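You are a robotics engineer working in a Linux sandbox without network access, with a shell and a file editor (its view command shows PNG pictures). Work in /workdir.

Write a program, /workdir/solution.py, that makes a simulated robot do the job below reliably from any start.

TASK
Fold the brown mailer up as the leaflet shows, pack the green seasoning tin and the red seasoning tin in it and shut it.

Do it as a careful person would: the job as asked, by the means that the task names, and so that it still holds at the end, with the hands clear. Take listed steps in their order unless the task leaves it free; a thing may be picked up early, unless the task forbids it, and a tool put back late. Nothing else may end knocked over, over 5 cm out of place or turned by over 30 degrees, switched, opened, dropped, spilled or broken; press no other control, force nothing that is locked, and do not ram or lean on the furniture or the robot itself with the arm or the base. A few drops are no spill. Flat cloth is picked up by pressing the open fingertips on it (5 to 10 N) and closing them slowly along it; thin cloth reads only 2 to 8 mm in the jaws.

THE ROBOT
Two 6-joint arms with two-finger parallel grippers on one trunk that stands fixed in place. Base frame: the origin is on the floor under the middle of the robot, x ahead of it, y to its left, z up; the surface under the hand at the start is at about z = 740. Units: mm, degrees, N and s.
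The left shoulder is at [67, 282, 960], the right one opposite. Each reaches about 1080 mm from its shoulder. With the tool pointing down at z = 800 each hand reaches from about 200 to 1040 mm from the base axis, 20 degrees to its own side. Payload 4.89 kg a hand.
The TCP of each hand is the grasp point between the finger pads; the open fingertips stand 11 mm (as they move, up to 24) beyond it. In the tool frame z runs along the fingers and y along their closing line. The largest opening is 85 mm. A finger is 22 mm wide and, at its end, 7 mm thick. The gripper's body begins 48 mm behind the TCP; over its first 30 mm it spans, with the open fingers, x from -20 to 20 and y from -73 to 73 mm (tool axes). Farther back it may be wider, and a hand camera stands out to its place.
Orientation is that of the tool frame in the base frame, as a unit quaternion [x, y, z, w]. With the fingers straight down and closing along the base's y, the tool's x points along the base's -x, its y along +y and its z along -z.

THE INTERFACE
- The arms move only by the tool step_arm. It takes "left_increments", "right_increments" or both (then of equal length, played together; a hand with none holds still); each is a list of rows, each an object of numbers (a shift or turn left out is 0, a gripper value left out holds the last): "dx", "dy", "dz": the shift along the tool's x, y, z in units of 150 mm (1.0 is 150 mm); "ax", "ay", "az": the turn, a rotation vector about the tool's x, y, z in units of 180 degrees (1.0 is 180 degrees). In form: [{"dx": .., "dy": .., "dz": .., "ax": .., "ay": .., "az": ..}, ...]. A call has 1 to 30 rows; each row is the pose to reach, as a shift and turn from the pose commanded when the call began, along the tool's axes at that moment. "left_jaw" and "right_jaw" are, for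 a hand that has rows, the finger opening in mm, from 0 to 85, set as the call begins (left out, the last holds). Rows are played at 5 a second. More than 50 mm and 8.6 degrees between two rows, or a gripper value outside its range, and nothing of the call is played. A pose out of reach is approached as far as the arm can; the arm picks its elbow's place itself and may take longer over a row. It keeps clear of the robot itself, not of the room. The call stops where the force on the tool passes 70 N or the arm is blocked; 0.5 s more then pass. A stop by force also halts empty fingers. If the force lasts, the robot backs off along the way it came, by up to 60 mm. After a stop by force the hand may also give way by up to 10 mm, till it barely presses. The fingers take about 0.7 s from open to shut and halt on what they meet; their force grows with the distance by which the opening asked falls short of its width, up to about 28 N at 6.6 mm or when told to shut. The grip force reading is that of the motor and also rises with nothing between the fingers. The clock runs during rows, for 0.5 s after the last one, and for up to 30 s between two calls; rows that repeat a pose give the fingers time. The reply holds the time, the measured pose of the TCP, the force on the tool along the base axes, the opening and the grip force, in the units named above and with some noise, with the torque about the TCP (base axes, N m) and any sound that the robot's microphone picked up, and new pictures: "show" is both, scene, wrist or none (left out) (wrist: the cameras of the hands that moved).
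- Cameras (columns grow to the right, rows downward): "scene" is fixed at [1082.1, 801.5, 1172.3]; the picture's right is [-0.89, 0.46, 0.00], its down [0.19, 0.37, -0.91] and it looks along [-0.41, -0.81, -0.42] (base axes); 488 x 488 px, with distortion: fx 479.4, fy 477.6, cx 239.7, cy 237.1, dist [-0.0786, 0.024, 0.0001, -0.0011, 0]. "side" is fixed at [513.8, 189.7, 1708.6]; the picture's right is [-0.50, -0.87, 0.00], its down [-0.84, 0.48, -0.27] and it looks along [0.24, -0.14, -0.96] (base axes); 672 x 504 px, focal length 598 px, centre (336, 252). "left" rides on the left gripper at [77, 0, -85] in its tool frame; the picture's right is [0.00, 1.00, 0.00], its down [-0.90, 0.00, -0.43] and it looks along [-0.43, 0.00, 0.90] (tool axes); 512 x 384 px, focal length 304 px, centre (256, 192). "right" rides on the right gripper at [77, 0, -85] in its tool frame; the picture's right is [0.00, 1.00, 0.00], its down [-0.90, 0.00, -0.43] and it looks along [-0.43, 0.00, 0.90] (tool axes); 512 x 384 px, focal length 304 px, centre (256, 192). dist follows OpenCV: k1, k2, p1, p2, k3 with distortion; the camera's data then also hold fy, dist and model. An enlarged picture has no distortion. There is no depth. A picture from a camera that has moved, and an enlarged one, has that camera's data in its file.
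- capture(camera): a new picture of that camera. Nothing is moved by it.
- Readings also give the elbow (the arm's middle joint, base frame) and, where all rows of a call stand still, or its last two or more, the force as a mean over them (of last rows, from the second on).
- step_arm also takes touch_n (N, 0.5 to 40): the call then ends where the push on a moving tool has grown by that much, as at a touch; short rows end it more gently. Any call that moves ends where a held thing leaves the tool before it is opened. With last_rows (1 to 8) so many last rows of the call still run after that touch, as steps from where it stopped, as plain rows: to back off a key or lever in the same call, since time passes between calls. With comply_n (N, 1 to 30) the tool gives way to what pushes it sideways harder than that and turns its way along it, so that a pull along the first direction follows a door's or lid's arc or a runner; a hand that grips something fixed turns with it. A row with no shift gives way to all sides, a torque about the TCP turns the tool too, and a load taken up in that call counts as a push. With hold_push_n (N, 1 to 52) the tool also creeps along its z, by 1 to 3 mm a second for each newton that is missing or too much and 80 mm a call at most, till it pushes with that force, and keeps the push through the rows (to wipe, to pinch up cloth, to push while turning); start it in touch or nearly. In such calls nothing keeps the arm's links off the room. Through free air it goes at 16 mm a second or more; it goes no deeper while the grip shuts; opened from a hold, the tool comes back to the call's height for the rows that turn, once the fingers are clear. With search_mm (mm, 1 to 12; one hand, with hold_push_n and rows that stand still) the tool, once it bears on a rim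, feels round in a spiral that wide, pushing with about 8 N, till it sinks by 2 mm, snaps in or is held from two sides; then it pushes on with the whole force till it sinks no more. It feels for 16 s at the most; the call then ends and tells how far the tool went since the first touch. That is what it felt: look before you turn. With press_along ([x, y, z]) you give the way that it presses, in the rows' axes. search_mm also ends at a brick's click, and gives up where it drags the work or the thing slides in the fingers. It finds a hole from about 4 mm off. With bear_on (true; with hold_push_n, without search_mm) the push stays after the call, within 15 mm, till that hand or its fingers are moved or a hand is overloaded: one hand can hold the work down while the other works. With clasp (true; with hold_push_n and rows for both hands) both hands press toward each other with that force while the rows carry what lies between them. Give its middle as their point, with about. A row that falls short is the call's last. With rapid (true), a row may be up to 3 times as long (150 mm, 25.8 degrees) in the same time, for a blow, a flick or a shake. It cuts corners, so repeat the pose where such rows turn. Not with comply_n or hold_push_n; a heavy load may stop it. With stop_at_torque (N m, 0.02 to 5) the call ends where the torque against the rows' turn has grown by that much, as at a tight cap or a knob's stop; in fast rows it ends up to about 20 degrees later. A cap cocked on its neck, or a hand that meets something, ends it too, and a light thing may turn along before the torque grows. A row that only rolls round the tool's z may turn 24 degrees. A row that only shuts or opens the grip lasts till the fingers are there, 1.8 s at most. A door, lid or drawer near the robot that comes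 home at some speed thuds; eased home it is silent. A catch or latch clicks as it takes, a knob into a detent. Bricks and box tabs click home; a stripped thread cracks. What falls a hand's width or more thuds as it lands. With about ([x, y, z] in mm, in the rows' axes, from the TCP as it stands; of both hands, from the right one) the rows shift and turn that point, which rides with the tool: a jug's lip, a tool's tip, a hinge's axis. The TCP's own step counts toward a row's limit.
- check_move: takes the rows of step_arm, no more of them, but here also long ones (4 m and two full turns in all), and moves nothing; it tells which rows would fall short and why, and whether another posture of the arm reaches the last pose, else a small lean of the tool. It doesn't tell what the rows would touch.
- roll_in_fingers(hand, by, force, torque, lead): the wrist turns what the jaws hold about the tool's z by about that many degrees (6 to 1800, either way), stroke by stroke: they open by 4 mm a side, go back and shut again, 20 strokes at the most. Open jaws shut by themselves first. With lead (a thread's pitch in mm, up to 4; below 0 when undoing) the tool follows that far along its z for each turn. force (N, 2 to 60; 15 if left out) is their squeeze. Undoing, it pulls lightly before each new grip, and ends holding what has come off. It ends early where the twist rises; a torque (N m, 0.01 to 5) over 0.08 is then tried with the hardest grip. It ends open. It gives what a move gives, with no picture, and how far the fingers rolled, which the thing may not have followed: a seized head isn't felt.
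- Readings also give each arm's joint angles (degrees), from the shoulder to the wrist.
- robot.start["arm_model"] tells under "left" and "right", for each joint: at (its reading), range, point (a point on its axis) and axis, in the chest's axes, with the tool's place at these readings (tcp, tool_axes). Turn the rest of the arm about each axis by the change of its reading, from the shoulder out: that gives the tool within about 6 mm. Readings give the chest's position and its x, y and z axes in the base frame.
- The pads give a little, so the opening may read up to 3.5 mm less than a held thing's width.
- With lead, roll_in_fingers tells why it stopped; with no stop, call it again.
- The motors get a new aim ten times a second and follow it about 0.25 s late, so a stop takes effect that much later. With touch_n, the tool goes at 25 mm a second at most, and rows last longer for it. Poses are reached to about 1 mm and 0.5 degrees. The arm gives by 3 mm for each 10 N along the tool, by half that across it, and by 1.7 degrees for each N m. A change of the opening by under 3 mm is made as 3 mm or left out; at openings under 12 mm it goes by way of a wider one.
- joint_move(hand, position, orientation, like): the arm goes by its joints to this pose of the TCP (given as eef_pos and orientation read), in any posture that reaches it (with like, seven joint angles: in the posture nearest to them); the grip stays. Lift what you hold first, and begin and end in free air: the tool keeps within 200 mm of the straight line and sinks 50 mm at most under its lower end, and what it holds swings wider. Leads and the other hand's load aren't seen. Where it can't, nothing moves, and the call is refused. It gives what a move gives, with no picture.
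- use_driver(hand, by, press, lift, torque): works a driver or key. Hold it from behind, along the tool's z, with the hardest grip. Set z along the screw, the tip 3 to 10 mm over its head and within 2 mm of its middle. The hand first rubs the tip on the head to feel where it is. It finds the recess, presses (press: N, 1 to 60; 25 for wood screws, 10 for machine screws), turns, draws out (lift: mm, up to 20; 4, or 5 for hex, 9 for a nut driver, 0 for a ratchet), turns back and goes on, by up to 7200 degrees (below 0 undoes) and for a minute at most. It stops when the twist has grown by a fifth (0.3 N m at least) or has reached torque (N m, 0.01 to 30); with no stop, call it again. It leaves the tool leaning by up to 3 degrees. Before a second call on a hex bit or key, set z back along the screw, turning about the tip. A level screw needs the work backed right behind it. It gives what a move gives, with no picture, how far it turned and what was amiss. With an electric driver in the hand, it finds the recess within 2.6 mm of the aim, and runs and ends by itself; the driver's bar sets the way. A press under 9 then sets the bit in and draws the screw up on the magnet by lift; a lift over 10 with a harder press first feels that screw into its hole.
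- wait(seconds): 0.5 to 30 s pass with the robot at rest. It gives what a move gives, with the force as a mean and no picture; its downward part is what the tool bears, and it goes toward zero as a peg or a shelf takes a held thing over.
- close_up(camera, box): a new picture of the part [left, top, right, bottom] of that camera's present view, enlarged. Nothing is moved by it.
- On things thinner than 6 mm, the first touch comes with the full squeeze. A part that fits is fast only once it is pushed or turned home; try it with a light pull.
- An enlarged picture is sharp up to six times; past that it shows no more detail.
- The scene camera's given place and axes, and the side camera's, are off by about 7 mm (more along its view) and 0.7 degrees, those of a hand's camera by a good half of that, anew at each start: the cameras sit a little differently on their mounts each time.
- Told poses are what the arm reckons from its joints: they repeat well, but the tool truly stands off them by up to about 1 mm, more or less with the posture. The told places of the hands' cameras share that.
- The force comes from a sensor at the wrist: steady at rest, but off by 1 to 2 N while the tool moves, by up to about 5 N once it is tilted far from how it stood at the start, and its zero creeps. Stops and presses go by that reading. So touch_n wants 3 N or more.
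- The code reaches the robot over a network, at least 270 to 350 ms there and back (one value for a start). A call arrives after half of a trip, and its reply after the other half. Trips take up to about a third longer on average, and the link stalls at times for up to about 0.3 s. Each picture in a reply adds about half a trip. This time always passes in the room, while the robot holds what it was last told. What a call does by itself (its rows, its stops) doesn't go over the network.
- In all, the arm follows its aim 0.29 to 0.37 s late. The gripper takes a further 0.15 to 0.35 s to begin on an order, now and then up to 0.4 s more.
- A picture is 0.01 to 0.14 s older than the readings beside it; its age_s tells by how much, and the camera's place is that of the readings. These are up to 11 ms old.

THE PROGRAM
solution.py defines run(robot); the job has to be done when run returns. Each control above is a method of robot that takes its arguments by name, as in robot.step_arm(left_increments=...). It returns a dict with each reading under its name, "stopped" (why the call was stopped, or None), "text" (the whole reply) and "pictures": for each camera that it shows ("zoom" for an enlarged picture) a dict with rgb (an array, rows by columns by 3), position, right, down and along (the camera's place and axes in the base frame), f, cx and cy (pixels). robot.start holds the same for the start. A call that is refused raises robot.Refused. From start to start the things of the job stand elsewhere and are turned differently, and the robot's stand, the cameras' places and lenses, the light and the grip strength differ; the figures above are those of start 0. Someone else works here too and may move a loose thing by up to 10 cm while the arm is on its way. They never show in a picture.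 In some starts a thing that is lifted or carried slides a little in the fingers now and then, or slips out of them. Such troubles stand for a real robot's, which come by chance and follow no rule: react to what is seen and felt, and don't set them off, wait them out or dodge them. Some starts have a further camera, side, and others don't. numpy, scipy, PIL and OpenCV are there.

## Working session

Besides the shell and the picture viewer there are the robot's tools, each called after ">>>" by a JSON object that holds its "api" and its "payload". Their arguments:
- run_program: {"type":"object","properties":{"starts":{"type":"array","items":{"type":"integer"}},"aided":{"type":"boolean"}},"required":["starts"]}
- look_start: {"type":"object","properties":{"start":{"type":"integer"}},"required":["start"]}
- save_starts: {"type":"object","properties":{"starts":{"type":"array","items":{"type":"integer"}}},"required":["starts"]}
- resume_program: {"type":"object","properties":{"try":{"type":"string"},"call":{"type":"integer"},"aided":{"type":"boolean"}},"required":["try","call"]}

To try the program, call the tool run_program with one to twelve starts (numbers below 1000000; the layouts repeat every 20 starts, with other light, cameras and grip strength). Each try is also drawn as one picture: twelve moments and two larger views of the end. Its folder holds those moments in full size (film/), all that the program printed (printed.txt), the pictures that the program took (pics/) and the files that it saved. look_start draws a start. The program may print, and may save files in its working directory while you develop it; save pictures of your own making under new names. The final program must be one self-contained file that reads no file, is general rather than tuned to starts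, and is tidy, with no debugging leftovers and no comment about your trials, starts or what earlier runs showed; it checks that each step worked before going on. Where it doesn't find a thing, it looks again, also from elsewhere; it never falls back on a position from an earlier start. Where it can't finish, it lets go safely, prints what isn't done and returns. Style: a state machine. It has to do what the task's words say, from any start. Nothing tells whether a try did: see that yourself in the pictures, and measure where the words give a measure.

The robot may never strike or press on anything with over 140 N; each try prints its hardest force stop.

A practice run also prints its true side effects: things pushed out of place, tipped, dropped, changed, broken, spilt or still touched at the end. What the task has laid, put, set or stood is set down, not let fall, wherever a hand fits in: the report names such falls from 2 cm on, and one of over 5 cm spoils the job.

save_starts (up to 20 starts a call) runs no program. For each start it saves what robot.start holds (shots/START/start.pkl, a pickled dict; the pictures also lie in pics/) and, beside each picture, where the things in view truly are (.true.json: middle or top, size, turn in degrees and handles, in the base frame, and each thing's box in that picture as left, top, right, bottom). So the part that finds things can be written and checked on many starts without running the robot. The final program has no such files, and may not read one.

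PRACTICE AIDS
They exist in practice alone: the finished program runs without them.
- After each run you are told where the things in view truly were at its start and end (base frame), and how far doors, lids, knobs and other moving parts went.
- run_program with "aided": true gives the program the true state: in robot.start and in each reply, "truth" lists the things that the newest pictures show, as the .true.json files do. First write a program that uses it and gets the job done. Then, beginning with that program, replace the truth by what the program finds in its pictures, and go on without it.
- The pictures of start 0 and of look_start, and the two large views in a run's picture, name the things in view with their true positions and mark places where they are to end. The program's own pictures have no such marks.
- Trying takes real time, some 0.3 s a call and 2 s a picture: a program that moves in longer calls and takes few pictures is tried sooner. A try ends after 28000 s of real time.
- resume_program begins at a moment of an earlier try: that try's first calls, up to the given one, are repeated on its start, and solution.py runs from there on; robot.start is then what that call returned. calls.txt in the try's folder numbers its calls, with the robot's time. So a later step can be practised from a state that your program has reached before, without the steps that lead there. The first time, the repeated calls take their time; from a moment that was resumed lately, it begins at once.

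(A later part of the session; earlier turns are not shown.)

View /workdir/tmp/m.png

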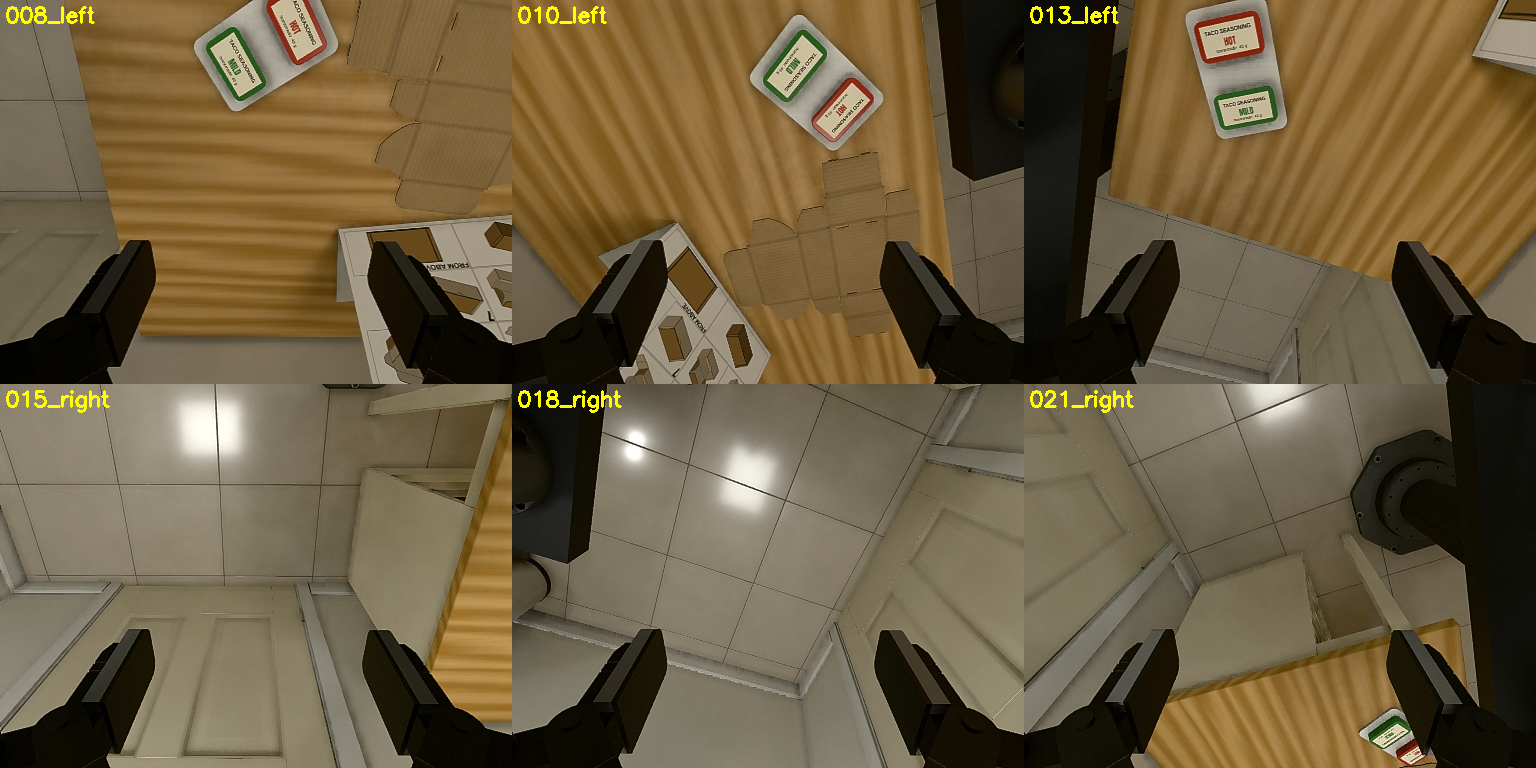

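>>> {"api": "run_program", "payload": {"starts": [0,1,2,5,7,9,10,11,14,17], "aided": true}}

```text
start 0: the program ran to its end; ended at 34 s after 16 calls; force stops 0; side effects: none; picture: runs/056_start0/film.png
truly, at the start (base frame, mm): brown mailer middle [785.0, 201.0, 741.0], turned -154.0 degrees; seasoning tin middle [675.0, -125.0, 756.0], turned 93.0 degrees; brown mailer inside top [786.0, 197.0, 743.0], turned -154.0 degrees; seasoning tin middle [576.0, -129.0, 756.0], turned 93.0 degrees; brown mailer right front ear middle [646.0, 227.0, 741.0], turned to -0.0 degrees (shut 90.0, open 0.0); brown mailer front wall middle [747.0, 277.0, 741.0], turned to 0.0 degrees (shut 90.0, open 0.0); brown mailer right wall top middle [641.0, 131.0, 741.0], turned to 0.0 degrees (shut 90.0, open 0.0); brown mailer right inner wall middle [610.0, 116.0, 741.0], turned to 0.0 degrees (shut 90.0, open 0.0); brown mailer right outer wall middle [672.0, 146.0, 741.0], turned to -0.0 degrees (shut 90.0, open 0.0); prep board middle [625.0, -127.0, 743.0], turned 93.0 degrees; brown mailer right back ear middle [719.0, 75.0, 741.0], turned to 0.0 degrees (shut 90.0, open 0.0); brown mailer left front ear middle [850.0, 326.0, 741.0], turned to -0.0 degrees (shut 90.0, open 0.0); brown mailer back wall middle [822.0, 124.0, 741.0], turned to -0.0 degrees (shut 90.0, open 0.0); brown mailer left outer wall middle [897.0, 255.0, 741.0], turned to -0.0 degrees (shut 90.0, open 0.0); brown mailer right lid wing middle [764.0, 2.0, 741.0], turned to 0.0 degrees (shut 90.0, open 0.0)
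truly, at the end (base frame, mm): brown mailer middle [785.0, 201.0, 741.0], turned -154.0 degrees; seasoning tin middle [675.0, -125.0, 756.0], turned 93.0 degrees; brown mailer inside top [786.0, 197.0, 743.0], turned -154.0 degrees; seasoning tin middle [576.0, -129.0, 756.0], turned 93.0 degrees
truly, parts that move: brown mailer right front ear turns from 90 (shut) to 0 (open) degrees: -0 at the start, -0 to -0 on the way, -0 at the end; brown mailer front wall turns from 90 (shut) to 0 (open) degrees: 0 at the start, 0 to 0 on the way, 0 at the end; brown mailer right wall top turns from 90 (shut) to 0 (open) degrees: 0 at the start, 0 to 0 on the way, 0 at the end; brown mailer right inner wall turns from 90 (shut) to 0 (open) degrees: 0 at the start, 0 to 0 on the way, 0 at the end; brown mailer right outer wall turns from 90 (shut) to 0 (open) degrees: -0 at the start, -0 to -0 on the way, -0 at the end; brown mailer right back ear turns from 90 (shut) to 0 (open) degrees: 0 at the start, 0 to 0 on the way, 0 at the end; brown mailer left front ear turns from 90 (shut) to 0 (open) degrees: -0 at the start, -0 to -0 on the way, -0 at the end; brown mailer back wall turns from 90 (shut) to 0 (open) degrees: -0 at the start, -0 to -0 on the way, -0 at the end
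27

start 1: the program ran to its end; ended at 36 s after 16 calls; force stops 0; side effects: none; picture: runs/056_start1/film.png
truly, at the start (base frame, mm): brown mailer middle [430.0, 621.0, 741.0], turned -57.0 degrees; seasoning tin middle [484.0, 333.0, 756.0], turned -120.0 degrees; brown mailer inside top [433.0, 623.0, 743.0], turned -57.0 degrees; seasoning tin middle [571.0, 284.0, 756.0], turned -120.0 degrees; brown mailer left inner wall middle [324.0, 784.0, 741.0], turned to 0.0 degrees (shut 90.0, open 0.0); brown mailer left wall top middle [342.0, 755.0, 741.0], turned to 0.0 degrees (shut 90.0, open 0.0); brown mailer left outer wall middle [361.0, 726.0, 741.0], turned to -0.0 degrees (shut 90.0, open 0.0); brown mailer left front ear middle [297.0, 670.0, 741.0], turned to -0.0 degrees (shut 90.0, open 0.0); brown mailer left back ear middle [438.0, 762.0, 741.0], turned to 0.0 degrees (shut 90.0, open 0.0); brown mailer left lid wing middle [514.0, 802.0, 741.0], turned to 0.0 degrees (shut 90.0, open 0.0); brown mailer front wall middle [358.0, 574.0, 741.0], turned to 0.0 degrees (shut 90.0, open 0.0); brown mailer back wall middle [502.0, 668.0, 741.0], turned to -0.0 degrees (shut 90.0, open 0.0); brown mailer lid middle [572.0, 714.0, 741.0], turned to -0.0 degrees (shut 90.0, open 0.0); prep board middle [527.0, 309.0, 743.0], turned -120.0 degrees; brown mailer right front ear middle [422.0, 480.0, 741.0], turned to -0.0 degrees (shut 90.0, open 0.0); brown mailer right outer wall middle [498.0, 516.0, 741.0], turned to -0.0 degrees (shut 90.0, open 0.0)
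truly, at the end (base frame, mm): brown mailer middle [430.0, 621.0, 741.0], turned -57.0 degrees; seasoning tin middle [484.0, 333.0, 756.0], turned -120.0 degrees; brown mailer inside top [433.0, 623.0, 743.0], turned -57.0 degrees; seasoning tin middle [571.0, 284.0, 756.0], turned -120.0 degrees; prep board middle [527.0, 309.0, 743.0], turned -120.0 degrees; brown mailer right front ear middle [422.0, 480.0, 741.0], turned to -0.0 degrees (shut 90.0, open 0.0)
truly, parts that move: brown mailer left inner wall turns from 90 (shut) to 0 (open) degrees: 0 at the start, 0 to 0 on the way, 0 at the end; brown mailer left wall top turns from 90 (shut) to 0 (open) degrees: 0 at the start, 0 to 0 on the way, 0 at the end; brown mailer left outer wall turns from 90 (shut) to 0 (open) degrees: -0 at the start, -0 to -0 on the way, -0 at the end; brown mailer left front ear turns from 90 (shut) to 0 (open) degrees: -0 at the start, -0 to -0 on the way, -0 at the end; brown mailer left back ear turns from 90 (shut) to 0 (open) degrees: 0 at the start, 0 to 0 on the way, 0 at the end; brown mailer left lid wing turns from 90 (shut) to 0 (open) degrees: 0 at the start, 0 to 0 on the way, 0 at the end; brown mailer front wall turns from 90 (shut) to 0 (open) degrees: 0 at the start, 0 to 0 on the way, 0 at the end; brown mailer back wall turns from 90 (shut) to 0 (open) degrees: -0 at the start, -0 to -0 on the way, -0 at the end
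28

start 2: the program ran to its end; ended at 35 s after 16 calls; force stops 0; side effects: none; picture: runs/056_start2/film.png
truly, at the start (base frame, mm): brown mailer middle [793.0, 154.0, 741.0], turned -136.0 degrees; seasoning tin middle [683.0, -209.0, 756.0], turned 17.0 degrees; brown mailer inside top [796.0, 151.0, 743.0], turned -136.0 degrees; seasoning tin middle [654.0, -113.0, 756.0], turned 17.0 degrees; brown mailer left front ear middle [816.0, 294.0, 741.0], turned to -0.0 degrees (shut 90.0, open 0.0); prep board middle [669.0, -161.0, 743.0], turned 17.0 degrees; brown mailer front wall middle [734.0, 216.0, 741.0], turned to 0.0 degrees (shut 90.0, open 0.0); brown mailer left outer wall middle [883.0, 241.0, 741.0], turned to -0.0 degrees (shut 90.0, open 0.0); brown mailer left wall top middle [908.0, 265.0, 741.0], turned to 0.0 degrees (shut 90.0, open 0.0); brown mailer left inner wall middle [933.0, 289.0, 741.0], turned to 0.0 degrees (shut 90.0, open 0.0); brown mailer right front ear middle [653.0, 136.0, 741.0], turned to -0.0 degrees (shut 90.0, open 0.0); brown mailer right inner wall middle [653.0, 20.0, 741.0], turned to 0.0 degrees (shut 90.0, open 0.0); brown mailer left back ear middle [933.0, 173.0, 741.0], turned to 0.0 degrees (shut 90.0, open 0.0); brown mailer right outer wall middle [703.0, 67.0, 741.0], turned to -0.0 degrees (shut 90.0, open 0.0); brown mailer right wall top middle [678.0, 43.0, 741.0], turned to 0.0 degrees (shut 90.0, open 0.0); brown mailer back wall middle [852.0, 93.0, 741.0], turned to -0.0 degrees (shut 90.0, open 0.0)
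truly, at the end (base frame, mm): brown mailer middle [793.0, 154.0, 741.0], turned -136.0 degrees; seasoning tin middle [683.0, -209.0, 756.0], turned 17.0 degrees; brown mailer inside top [796.0, 151.0, 743.0], turned -136.0 degrees; seasoning tin middle [654.0, -113.0, 756.0], turned 17.0 degrees
truly, parts that move: brown mailer left front ear turns from 90 (shut) to 0 (open) degrees: -0 at the start, -0 to -0 on the way, -0 at the end; brown mailer front wall turns from 90 (shut) to 0 (open) degrees: 0 at the start, 0 to 0 on the way, 0 at the end; brown mailer left outer wall turns from 90 (shut) to 0 (open) degrees: -0 at the start, -0 to -0 on the way, -0 at the end; brown mailer left wall top turns from 90 (shut) to 0 (open) degrees: 0 at the start, 0 to 0 on the way, 0 at the end; brown mailer left inner wall turns from 90 (shut) to 0 (open) degrees: 0 at the start, 0 to 0 on the way, 0 at the end; brown mailer right front ear turns from 90 (shut) to 0 (open) degrees: -0 at the start, -0 to -0 on the way, -0 at the end; brown mailer right inner wall turns from 90 (shut) to 0 (open) degrees: 0 at the start, 0 to 0 on the way, 0 at the end; brown mailer left back ear turns from 90 (shut) to 0 (open) degrees: 0 at the start, 0 to 0 on the way, 0 at the end
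28

start 5: the program ran to its end; ended at 33 s after 16 calls; force stops 0; side effects: none; picture: runs/056_start5/film.png
truly, at the start (base frame, mm): brown mailer middle [825.0, 225.0, 741.0], turned -168.0 degrees; seasoning tin middle [507.0, 31.0, 756.0], turned -170.0 degrees; brown mailer inside top [825.0, 221.0, 743.0], turned -168.0 degrees; seasoning tin middle [524.0, -67.0, 756.0], turned -170.0 degrees; prep board middle [515.0, -18.0, 743.0], turned -170.0 degrees; brown mailer right front ear middle [695.0, 283.0, 741.0], turned to -0.0 degrees (shut 90.0, open 0.0); brown mailer front wall middle [806.0, 308.0, 741.0], turned to 0.0 degrees (shut 90.0, open 0.0); brown mailer right outer wall middle [702.0, 198.0, 741.0], turned to -0.0 degrees (shut 90.0, open 0.0); brown mailer right lid wing middle [758.0, 37.0, 741.0], turned to 0.0 degrees (shut 90.0, open 0.0); brown mailer right wall top middle [668.0, 191.0, 741.0], turned to 0.0 degrees (shut 90.0, open 0.0); brown mailer right inner wall middle [635.0, 183.0, 741.0], turned to 0.0 degrees (shut 90.0, open 0.0); brown mailer left front ear middle [917.0, 332.0, 741.0], turned to -0.0 degrees (shut 90.0, open 0.0); brown mailer right back ear middle [732.0, 119.0, 741.0], turned to 0.0 degrees (shut 90.0, open 0.0); brown mailer tuck flap middle [878.0, -19.0, 741.0], turned to -0.0 degrees (shut 90.0, open 0.0); brown mailer back wall middle [843.0, 142.0, 741.0], turned to -0.0 degrees (shut 90.0, open 0.0); brown mailer left outer wall middle [947.0, 252.0, 741.0], turned to -0.0 degrees (shut 90.0, open 0.0)
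truly, at the end (base frame, mm): brown mailer middle [825.0, 225.0, 741.0], turned -168.0 degrees; seasoning tin middle [507.0, 31.0, 756.0], turned -170.0 degrees; brown mailer inside top [825.0, 221.0, 743.0], turned -168.0 degrees; seasoning tin middle [524.0, -67.0, 756.0], turned -170.0 degrees
truly, parts that move: brown mailer right front ear turns from 90 (shut) to 0 (open) degrees: -0 at the start, -0 to -0 on the way, -0 at the end; brown mailer front wall turns from 90 (shut) to 0 (open) degrees: 0 at the start, 0 to 0 on the way, 0 at the end; brown mailer right outer wall turns from 90 (shut) to 0 (open) degrees: -0 at the start, -0 to -0 on the way, -0 at the end; brown mailer right lid wing turns from 90 (shut) to 0 (open) degrees: 0 at the start, 0 to 0 on the way, 0 at the end; brown mailer right wall top turns from 90 (shut) to 0 (open) degrees: 0 at the start, 0 to 0 on the way, 0 at the end; brown mailer right inner wall turns from 90 (shut) to 0 (open) degrees: 0 at the start, 0 to 0 on the way, 0 at the end; brown mailer left front ear turns from 90 (shut) to 0 (open) degrees: -0 at the start, -0 to -0 on the way, -0 at the end; brown mailer right back ear turns from 90 (shut) to 0 (open) degrees: 0 at the start, 0 to 0 on the way, 0 at the end
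25

start 7: the program ran to its end; ended at 34 s after 16 calls; force stops 0; side effects: none; picture: runs/056_start7/film.png
truly, at the start (base frame, mm): brown mailer middle [451.0, 598.0, 741.0], turned -100.0 degrees; seasoning tin middle [454.0, 136.0, 756.0], turned -10.0 degrees; brown mailer inside top [455.0, 598.0, 743.0], turned -100.0 degrees; seasoning tin middle [471.0, 235.0, 756.0], turned -10.0 degrees; brown mailer right back ear middle [514.0, 472.0, 741.0], turned to 0.0 degrees (shut 90.0, open 0.0); brown mailer right outer wall middle [429.0, 475.0, 741.0], turned to -0.0 degrees (shut 90.0, open 0.0); brown mailer back wall middle [535.0, 583.0, 741.0], turned to -0.0 degrees (shut 90.0, open 0.0); brown mailer right wall top middle [423.0, 441.0, 741.0], turned to 0.0 degrees (shut 90.0, open 0.0); brown mailer right inner wall middle [417.0, 407.0, 741.0], turned to 0.0 degrees (shut 90.0, open 0.0); brown mailer right lid wing middle [600.0, 465.0, 741.0], turned to 0.0 degrees (shut 90.0, open 0.0); brown mailer right front ear middle [349.0, 501.0, 741.0], turned to -0.0 degrees (shut 90.0, open 0.0); brown mailer lid middle [618.0, 569.0, 741.0], turned to -0.0 degrees (shut 90.0, open 0.0); brown mailer front wall middle [367.0, 613.0, 741.0], turned to 0.0 degrees (shut 90.0, open 0.0); prep board middle [463.0, 185.0, 743.0], turned -10.0 degrees; brown mailer left back ear middle [554.0, 696.0, 741.0], turned to 0.0 degrees (shut 90.0, open 0.0); brown mailer left outer wall middle [473.0, 721.0, 741.0], turned to -0.0 degrees (shut 90.0, open 0.0)
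truly, at the end (base frame, mm): brown mailer middle [451.0, 598.0, 741.0], turned -100.0 degrees; seasoning tin middle [454.0, 136.0, 756.0], turned -10.0 degrees; brown mailer inside top [455.0, 598.0, 743.0], turned -100.0 degrees; seasoning tin middle [471.0, 235.0, 756.0], turned -10.0 degrees; brown mailer right inner wall middle [417.0, 407.0, 741.0], turned to 0.0 degrees (shut 90.0, open 0.0); brown mailer right wall top middle [423.0, 441.0, 741.0], turned to 0.0 degrees (shut 90.0, open 0.0); prep board middle [463.0, 185.0, 743.0], turned -10.0 degrees; brown mailer right outer wall middle [429.0, 475.0, 741.0], turned to -0.0 degrees (shut 90.0, open 0.0)
truly, parts that move: brown mailer right back ear turns from 90 (shut) to 0 (open) degrees: 0 at the start, 0 to 0 on the way, 0 at the end; brown mailer right outer wall turns from 90 (shut) to 0 (open) degrees: -0 at the start, -0 to -0 on the way, -0 at the end; brown mailer back wall turns from 90 (shut) to 0 (open) degrees: -0 at the start, -0 to -0 on the way, -0 at the end; brown mailer right wall top turns from 90 (shut) to 0 (open) degrees: 0 at the start, 0 to 0 on the way, 0 at the end; brown mailer right inner wall turns from 90 (shut) to 0 (open) degrees: 0 at the start, 0 to 0 on the way, 0 at the end; brown mailer right lid wing turns from 90 (shut) to 0 (open) degrees: 0 at the start, 0 to 0 on the way, 0 at the end; brown mailer right front ear turns from 90 (shut) to 0 (open) degrees: -0 at the start, -0 to -0 on the way, -0 at the end; brown mailer lid turns from 90 (shut) to 0 (open) degrees: -0 at the start, -0 to -0 on the way, -0 at the end
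26

start 9: the program ran to its end; ended at 38 s after 16 calls; force stops 0; side effects: none; picture: runs/056_start9/film.png
truly, at the start (base frame, mm): brown mailer middle [380.0, 720.0, 741.0], turned -81.0 degrees; seasoning tin middle [390.0, 391.0, 756.0], turned 178.0 degrees; brown mailer inside top [384.0, 721.0, 743.0], turned -81.0 degrees; seasoning tin middle [387.0, 291.0, 756.0], turned 178.0 degrees; brown mailer left front ear middle [279.0, 819.0, 741.0], turned to -0.0 degrees (shut 90.0, open 0.0); brown mailer left inner wall middle [349.0, 912.0, 741.0], turned to 0.0 degrees (shut 90.0, open 0.0); brown mailer left wall top middle [354.0, 878.0, 741.0], turned to 0.0 degrees (shut 90.0, open 0.0); brown mailer left outer wall middle [360.0, 843.0, 741.0], turned to -0.0 degrees (shut 90.0, open 0.0); brown mailer front wall middle [296.0, 706.0, 741.0], turned to 0.0 degrees (shut 90.0, open 0.0); brown mailer left back ear middle [445.0, 846.0, 741.0], turned to 0.0 degrees (shut 90.0, open 0.0); prep board middle [388.0, 341.0, 743.0], turned 178.0 degrees
truly, at the end (base frame, mm): brown mailer middle [380.0, 720.0, 741.0], turned -81.0 degrees; seasoning tin middle [390.0, 391.0, 756.0], turned 178.0 degrees; brown mailer inside top [384.0, 721.0, 743.0], turned -81.0 degrees; seasoning tin middle [387.0, 291.0, 756.0], turned 178.0 degrees; prep board middle [388.0, 341.0, 743.0], turned 178.0 degrees
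truly, parts that move: brown mailer left front ear turns from 90 (shut) to 0 (open) degrees: -0 at the start, -0 to -0 on the way, -0 at the end; brown mailer left inner wall turns from 90 (shut) to 0 (open) degrees: 0 at the start, 0 to 0 on the way, 0 at the end; brown mailer left wall top turns from 90 (shut) to 0 (open) degrees: 0 at the start, 0 to 0 on the way, 0 at the end; brown mailer left outer wall turns from 90 (shut) to 0 (open) degrees: -0 at the start, -0 to -0 on the way, -0 at the end; brown mailer front wall turns from 90 (shut) to 0 (open) degrees: 0 at the start, 0 to 0 on the way, 0 at the end; brown mailer left back ear turns from 90 (shut) to 0 (open) degrees: 0 at the start, 0 to 0 on the way, 0 at the end
29

start 10: the program ran to its end; ended at 33 s after 16 calls; force stops 0; side effects: none; picture: runs/056_start10/film.png
truly, at the start (base frame, mm): brown mailer middle [775.0, 242.0, 741.0], turned -56.0 degrees; seasoning tin middle [594.0, -17.0, 756.0], turned -24.0 degrees; brown mailer inside top [779.0, 245.0, 743.0], turned -56.0 degrees; seasoning tin middle [634.0, 74.0, 756.0], turned -24.0 degrees; brown mailer left inner wall middle [666.0, 403.0, 741.0], turned to -0.0 degrees (shut 90.0, open 0.0); brown mailer left wall top middle [685.0, 374.0, 741.0], turned to -0.0 degrees (shut 90.0, open 0.0); brown mailer left outer wall middle [705.0, 346.0, 741.0], turned to -0.0 degrees (shut 90.0, open 0.0); prep board middle [614.0, 28.0, 743.0], turned -24.0 degrees; brown mailer left front ear middle [642.0, 289.0, 741.0], turned to -0.0 degrees (shut 90.0, open 0.0); brown mailer left back ear middle [781.0, 384.0, 741.0], turned to 0.0 degrees (shut 90.0, open 0.0); brown mailer left lid wing middle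 [856.0, 425.0, 741.0], turned to 0.0 degrees (shut 90.0, open 0.0); brown mailer front wall middle [705.0, 194.0, 741.0], turned to 0.0 degrees (shut 90.0, open 0.0); brown mailer back wall middle [846.0, 291.0, 741.0], turned to -0.0 degrees (shut 90.0, open 0.0); brown mailer right front ear middle [770.0, 101.0, 741.0], turned to -0.0 degrees (shut 90.0, open 0.0); brown mailer lid middle [915.0, 338.0, 741.0], turned to -0.0 degrees (shut 90.0, open 0.0); mailer leaflet middle [931.0, -53.0, 873.0], turned -152.0 degrees
truly, at the end (base frame, mm): brown mailer middle [775.0, 242.0, 741.0], turned -56.0 degrees; seasoning tin middle [594.0, -17.0, 756.0], turned -24.0 degrees; brown mailer inside top [779.0, 245.0, 743.0], turned -56.0 degrees; seasoning tin middle [634.0, 74.0, 756.0], turned -24.0 degrees
truly, parts that move: brown mailer left inner wall turns from 90 (shut) to 0 (open) degrees: -0 at the start, -0 to -0 on the way, -0 at the end; brown mailer left wall top turns from 90 (shut) to 0 (open) degrees: -0 at the start, -0 to -0 on the way, -0 at the end; brown mailer left outer wall turns from 90 (shut) to 0 (open) degrees: -0 at the start, -0 to -0 on the way, -0 at the end; brown mailer left front ear turns from 90 (shut) to 0 (open) degrees: -0 at the start, -0 to -0 on the way, -0 at the end; brown mailer left back ear turns from 90 (shut) to 0 (open) degrees: 0 at the start, 0 to 0 on the way, 0 at the end; brown mailer left lid wing turns from 90 (shut) to 0 (open) degrees: 0 at the start, 0 to 0 on the way, 0 at the end; brown mailer front wall turns from 90 (shut) to 0 (open) degrees: 0 at the start, 0 to 0 on the way, 0 at the end; brown mailer back wall turns from 90 (shut) to 0 (open) degrees: -0 at the start, -0 to -0 on the way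, -0 at the end
27

start 11: the program ran to its end; ended at 34 s after 16 calls; force stops 0; side effects: none; picture: runs/056_start11/film.png
truly, at the start (base frame, mm): brown mailer middle [760.0, 51.0, 741.0], turned -156.0 degrees; seasoning tin middle [537.0, -138.0, 756.0], turned -166.0 degrees; brown mailer inside top [762.0, 47.0, 743.0], turned -156.0 degrees; seasoning tin middle [562.0, -235.0, 756.0], turned -166.0 degrees; brown mailer front wall middle [726.0, 129.0, 741.0], turned to 0.0 degrees (shut 90.0, open 0.0); prep board middle [550.0, -187.0, 743.0], turned -166.0 degrees; brown mailer left front ear middle [831.0, 173.0, 741.0], turned to -0.0 degrees (shut 90.0, open 0.0); brown mailer right front ear middle [622.0, 83.0, 741.0], turned to -0.0 degrees (shut 90.0, open 0.0); brown mailer left outer wall middle [875.0, 101.0, 741.0], turned to -0.0 degrees (shut 90.0, open 0.0); brown mailer right lid wing middle [731.0, -147.0, 741.0], turned to 0.0 degrees (shut 90.0, open 0.0); brown mailer right outer wall middle [645.0, 1.0, 741.0], turned to -0.0 degrees (shut 90.0, open 0.0); brown mailer left wall top middle [907.0, 115.0, 741.0], turned to 0.0 degrees (shut 90.0, open 0.0); brown mailer right wall top middle [613.0, -13.0, 741.0], turned to 0.0 degrees (shut 90.0, open 0.0); brown mailer right back ear middle [689.0, -72.0, 741.0], turned to 0.0 degrees (shut 90.0, open 0.0); brown mailer left inner wall middle [938.0, 128.0, 741.0], turned to 0.0 degrees (shut 90.0, open 0.0); brown mailer right inner wall middle [582.0, -27.0, 741.0], turned to 0.0 degrees (shut 90.0, open 0.0)
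truly, at the end (base frame, mm): brown mailer middle [760.0, 51.0, 741.0], turned -156.0 degrees; seasoning tin middle [537.0, -138.0, 756.0], turned -166.0 degrees; brown mailer inside top [762.0, 47.0, 743.0], turned -156.0 degrees; seasoning tin middle [562.0, -235.0, 756.0], turned -166.0 degrees
truly, parts that move: brown mailer front wall turns from 90 (shut) to 0 (open) degrees: 0 at the start, 0 to 0 on the way, 0 at the end; brown mailer left front ear turns from 90 (shut) to 0 (open) degrees: -0 at the start, -0 to -0 on the way, -0 at the end; brown mailer right front ear turns from 90 (shut) to 0 (open) degrees: -0 at the start, -0 to -0 on the way, -0 at the end; brown mailer left outer wall turns from 90 (shut) to 0 (open) degrees: -0 at the start, -0 to -0 on the way, -0 at the end; brown mailer right lid wing turns from 90 (shut) to 0 (open) degrees: 0 at the start, 0 to 0 on the way, 0 at the end; brown mailer right outer wall turns from 90 (shut) to 0 (open) degrees: -0 at the start, -0 to -0 on the way, -0 at the end; brown mailer left wall top turns from 90 (shut) to 0 (open) degrees: 0 at the start, 0 to 0 on the way, 0 at the end; brown mailer right wall top turns from 90 (shut) to 0 (open) degrees: 0 at the start, 0 to 0 on the way, 0 at the end
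25

start 14: the program ran to its end; ended at 34 s after 16 calls; force stops 0; side effects: none; picture: runs/056_start14/film.png
truly, at the start (base frame, mm): brown mailer middle [800.0, 112.0, 741.0], turned -136.0 degrees; seasoning tin middle [664.0, -176.0, 756.0], turned -173.0 degrees; brown mailer inside top [803.0, 109.0, 743.0], turned -136.0 degrees; seasoning tin middle [677.0, -275.0, 756.0], turned -173.0 degrees; prep board middle [670.0, -225.0, 743.0], turned -173.0 degrees; brown mailer right front ear middle [660.0, 94.0, 741.0], turned to -0.0 degrees (shut 90.0, open 0.0); brown mailer right lid wing middle [841.0, -83.0, 741.0], turned to 0.0 degrees (shut 90.0, open 0.0); brown mailer front wall middle [741.0, 173.0, 741.0], turned to 0.0 degrees (shut 90.0, open 0.0); brown mailer right inner wall middle [660.0, -22.0, 741.0], turned to 0.0 degrees (shut 90.0, open 0.0); brown mailer right back ear middle [776.0, -28.0, 741.0], turned to 0.0 degrees (shut 90.0, open 0.0); brown mailer right wall top middle [685.0, 1.0, 741.0], turned to 0.0 degrees (shut 90.0, open 0.0); brown mailer right outer wall middle [710.0, 26.0, 741.0], turned to -0.0 degrees (shut 90.0, open 0.0); brown mailer left front ear middle [824.0, 251.0, 741.0], turned to -0.0 degrees (shut 90.0, open 0.0); brown mailer lid middle [917.0, -11.0, 741.0], turned to -0.0 degrees (shut 90.0, open 0.0); brown mailer tuck flap middle [973.0, -69.0, 741.0], turned to -0.0 degrees (shut 90.0, open 0.0)
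truly, at the end (base frame, mm): brown mailer middle [800.0, 112.0, 741.0], turned -136.0 degrees; seasoning tin middle [664.0, -176.0, 756.0], turned -173.0 degrees; brown mailer inside top [803.0, 109.0, 743.0], turned -136.0 degrees; seasoning tin middle [677.0, -275.0, 756.0], turned -173.0 degrees
truly, parts that move: brown mailer right front ear turns from 90 (shut) to 0 (open) degrees: -0 at the start, -0 to -0 on the way, -0 at the end; brown mailer right lid wing turns from 90 (shut) to 0 (open) degrees: 0 at the start, 0 to 0 on the way, 0 at the end; brown mailer front wall turns from 90 (shut) to 0 (open) degrees: 0 at the start, 0 to 0 on the way, 0 at the end; brown mailer right inner wall turns from 90 (shut) to 0 (open) degrees: 0 at the start, 0 to 0 on the way, 0 at the end; brown mailer right back ear turns from 90 (shut) to 0 (open) degrees: 0 at the start, 0 to 0 on the way, 0 at the end; brown mailer right wall top turns from 90 (shut) to 0 (open) degrees: 0 at the start, 0 to 0 on the way, 0 at the end; brown mailer right outer wall turns from 90 (shut) to 0 (open) degrees: -0 at the start, -0 to -0 on the way, -0 at the end; brown mailer left front ear turns from 90 (shut) to 0 (open) degrees: -0 at the start, -0 to -0 on the way, -0 at the end
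27

start 17: the program ran to its end; ended at 35 s after 16 calls; force stops 0; side effects: none; picture: runs/056_start17/film.png
truly, at the start (base frame, mm): brown mailer middle [394.0, 575.0, 741.0], turned -68.0 degrees; seasoning tin middle [481.0, 201.0, 756.0], turned 116.0 degrees; brown mailer inside top [397.0, 577.0, 743.0], turned -68.0 degrees; seasoning tin middle [391.0, 157.0, 756.0], turned 116.0 degrees; brown mailer right outer wall middle [441.0, 460.0, 741.0], turned to -0.0 degrees (shut 90.0, open 0.0); brown mailer right wall top middle [454.0, 428.0, 741.0], turned to 0.0 degrees (shut 90.0, open 0.0); brown mailer right inner wall middle [467.0, 396.0, 741.0], turned to 0.0 degrees (shut 90.0, open 0.0); brown mailer right back ear middle [515.0, 502.0, 741.0], turned to 0.0 degrees (shut 90.0, open 0.0); brown mailer right front ear middle [359.0, 438.0, 741.0], turned to -0.0 degrees (shut 90.0, open 0.0); prep board middle [436.0, 179.0, 743.0], turned 116.0 degrees; brown mailer back wall middle [473.0, 608.0, 741.0], turned to -0.0 degrees (shut 90.0, open 0.0); brown mailer front wall middle [315.0, 543.0, 741.0], turned to 0.0 degrees (shut 90.0, open 0.0); brown mailer right lid wing middle [590.0, 543.0, 741.0], turned to 0.0 degrees (shut 90.0, open 0.0); brown mailer lid middle [550.0, 640.0, 741.0], turned to -0.0 degrees (shut 90.0, open 0.0); brown mailer left outer wall middle [346.0, 691.0, 741.0], turned to -0.0 degrees (shut 90.0, open 0.0); brown mailer left back ear middle [428.0, 713.0, 741.0], turned to 0.0 degrees (shut 90.0, open 0.0)
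truly, at the end (base frame, mm): brown mailer middle [394.0, 575.0, 741.0], turned -68.0 degrees; seasoning tin middle [481.0, 201.0, 756.0], turned 116.0 degrees; brown mailer inside top [397.0, 577.0, 743.0], turned -68.0 degrees; seasoning tin middle [391.0, 157.0, 756.0], turned 116.0 degrees; brown mailer right inner wall middle [467.0, 396.0, 741.0], turned to 0.0 degrees (shut 90.0, open 0.0); brown mailer right wall top middle [454.0, 428.0, 741.0], turned to 0.0 degrees (shut 90.0, open 0.0); brown mailer right front ear middle [359.0, 438.0, 741.0], turned to -0.0 degrees (shut 90.0, open 0.0); brown mailer right outer wall middle [441.0, 460.0, 741.0], turned to -0.0 degrees (shut 90.0, open 0.0); prep board middle [436.0, 179.0, 743.0], turned 116.0 degrees
truly, parts that move: brown mailer right outer wall turns from 90 (shut) to 0 (open) degrees: -0 at the start, -0 to -0 on the way, -0 at the end; brown mailer right wall top turns from 90 (shut) to 0 (open) degrees: 0 at the start, 0 to 0 on the way, 0 at the end; brown mailer right inner wall turns from 90 (shut) to 0 (open) degrees: 0 at the start, 0 to 0 on the way, 0 at the end; brown mailer right back ear turns from 90 (shut) to 0 (open) degrees: 0 at the start, 0 to 0 on the way, 0 at the end; brown mailer right front ear turns from 90 (shut) to 0 (open) degrees: -0 at the start, -0 to -0 on the way, -0 at the end; brown mailer back wall turns from 90 (shut) to 0 (open) degrees: -0 at the start, -0 to -0 on the way, -0 at the end; brown mailer front wall turns from 90 (shut) to 0 (open) degrees: 0 at the start, 0 to 0 on the way, 0 at the end; brown mailer right lid wing turns from 90 (shut) to 0 (open) degrees: 0 at the start, 0 to 0 on the way, 0 at the end
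27
```

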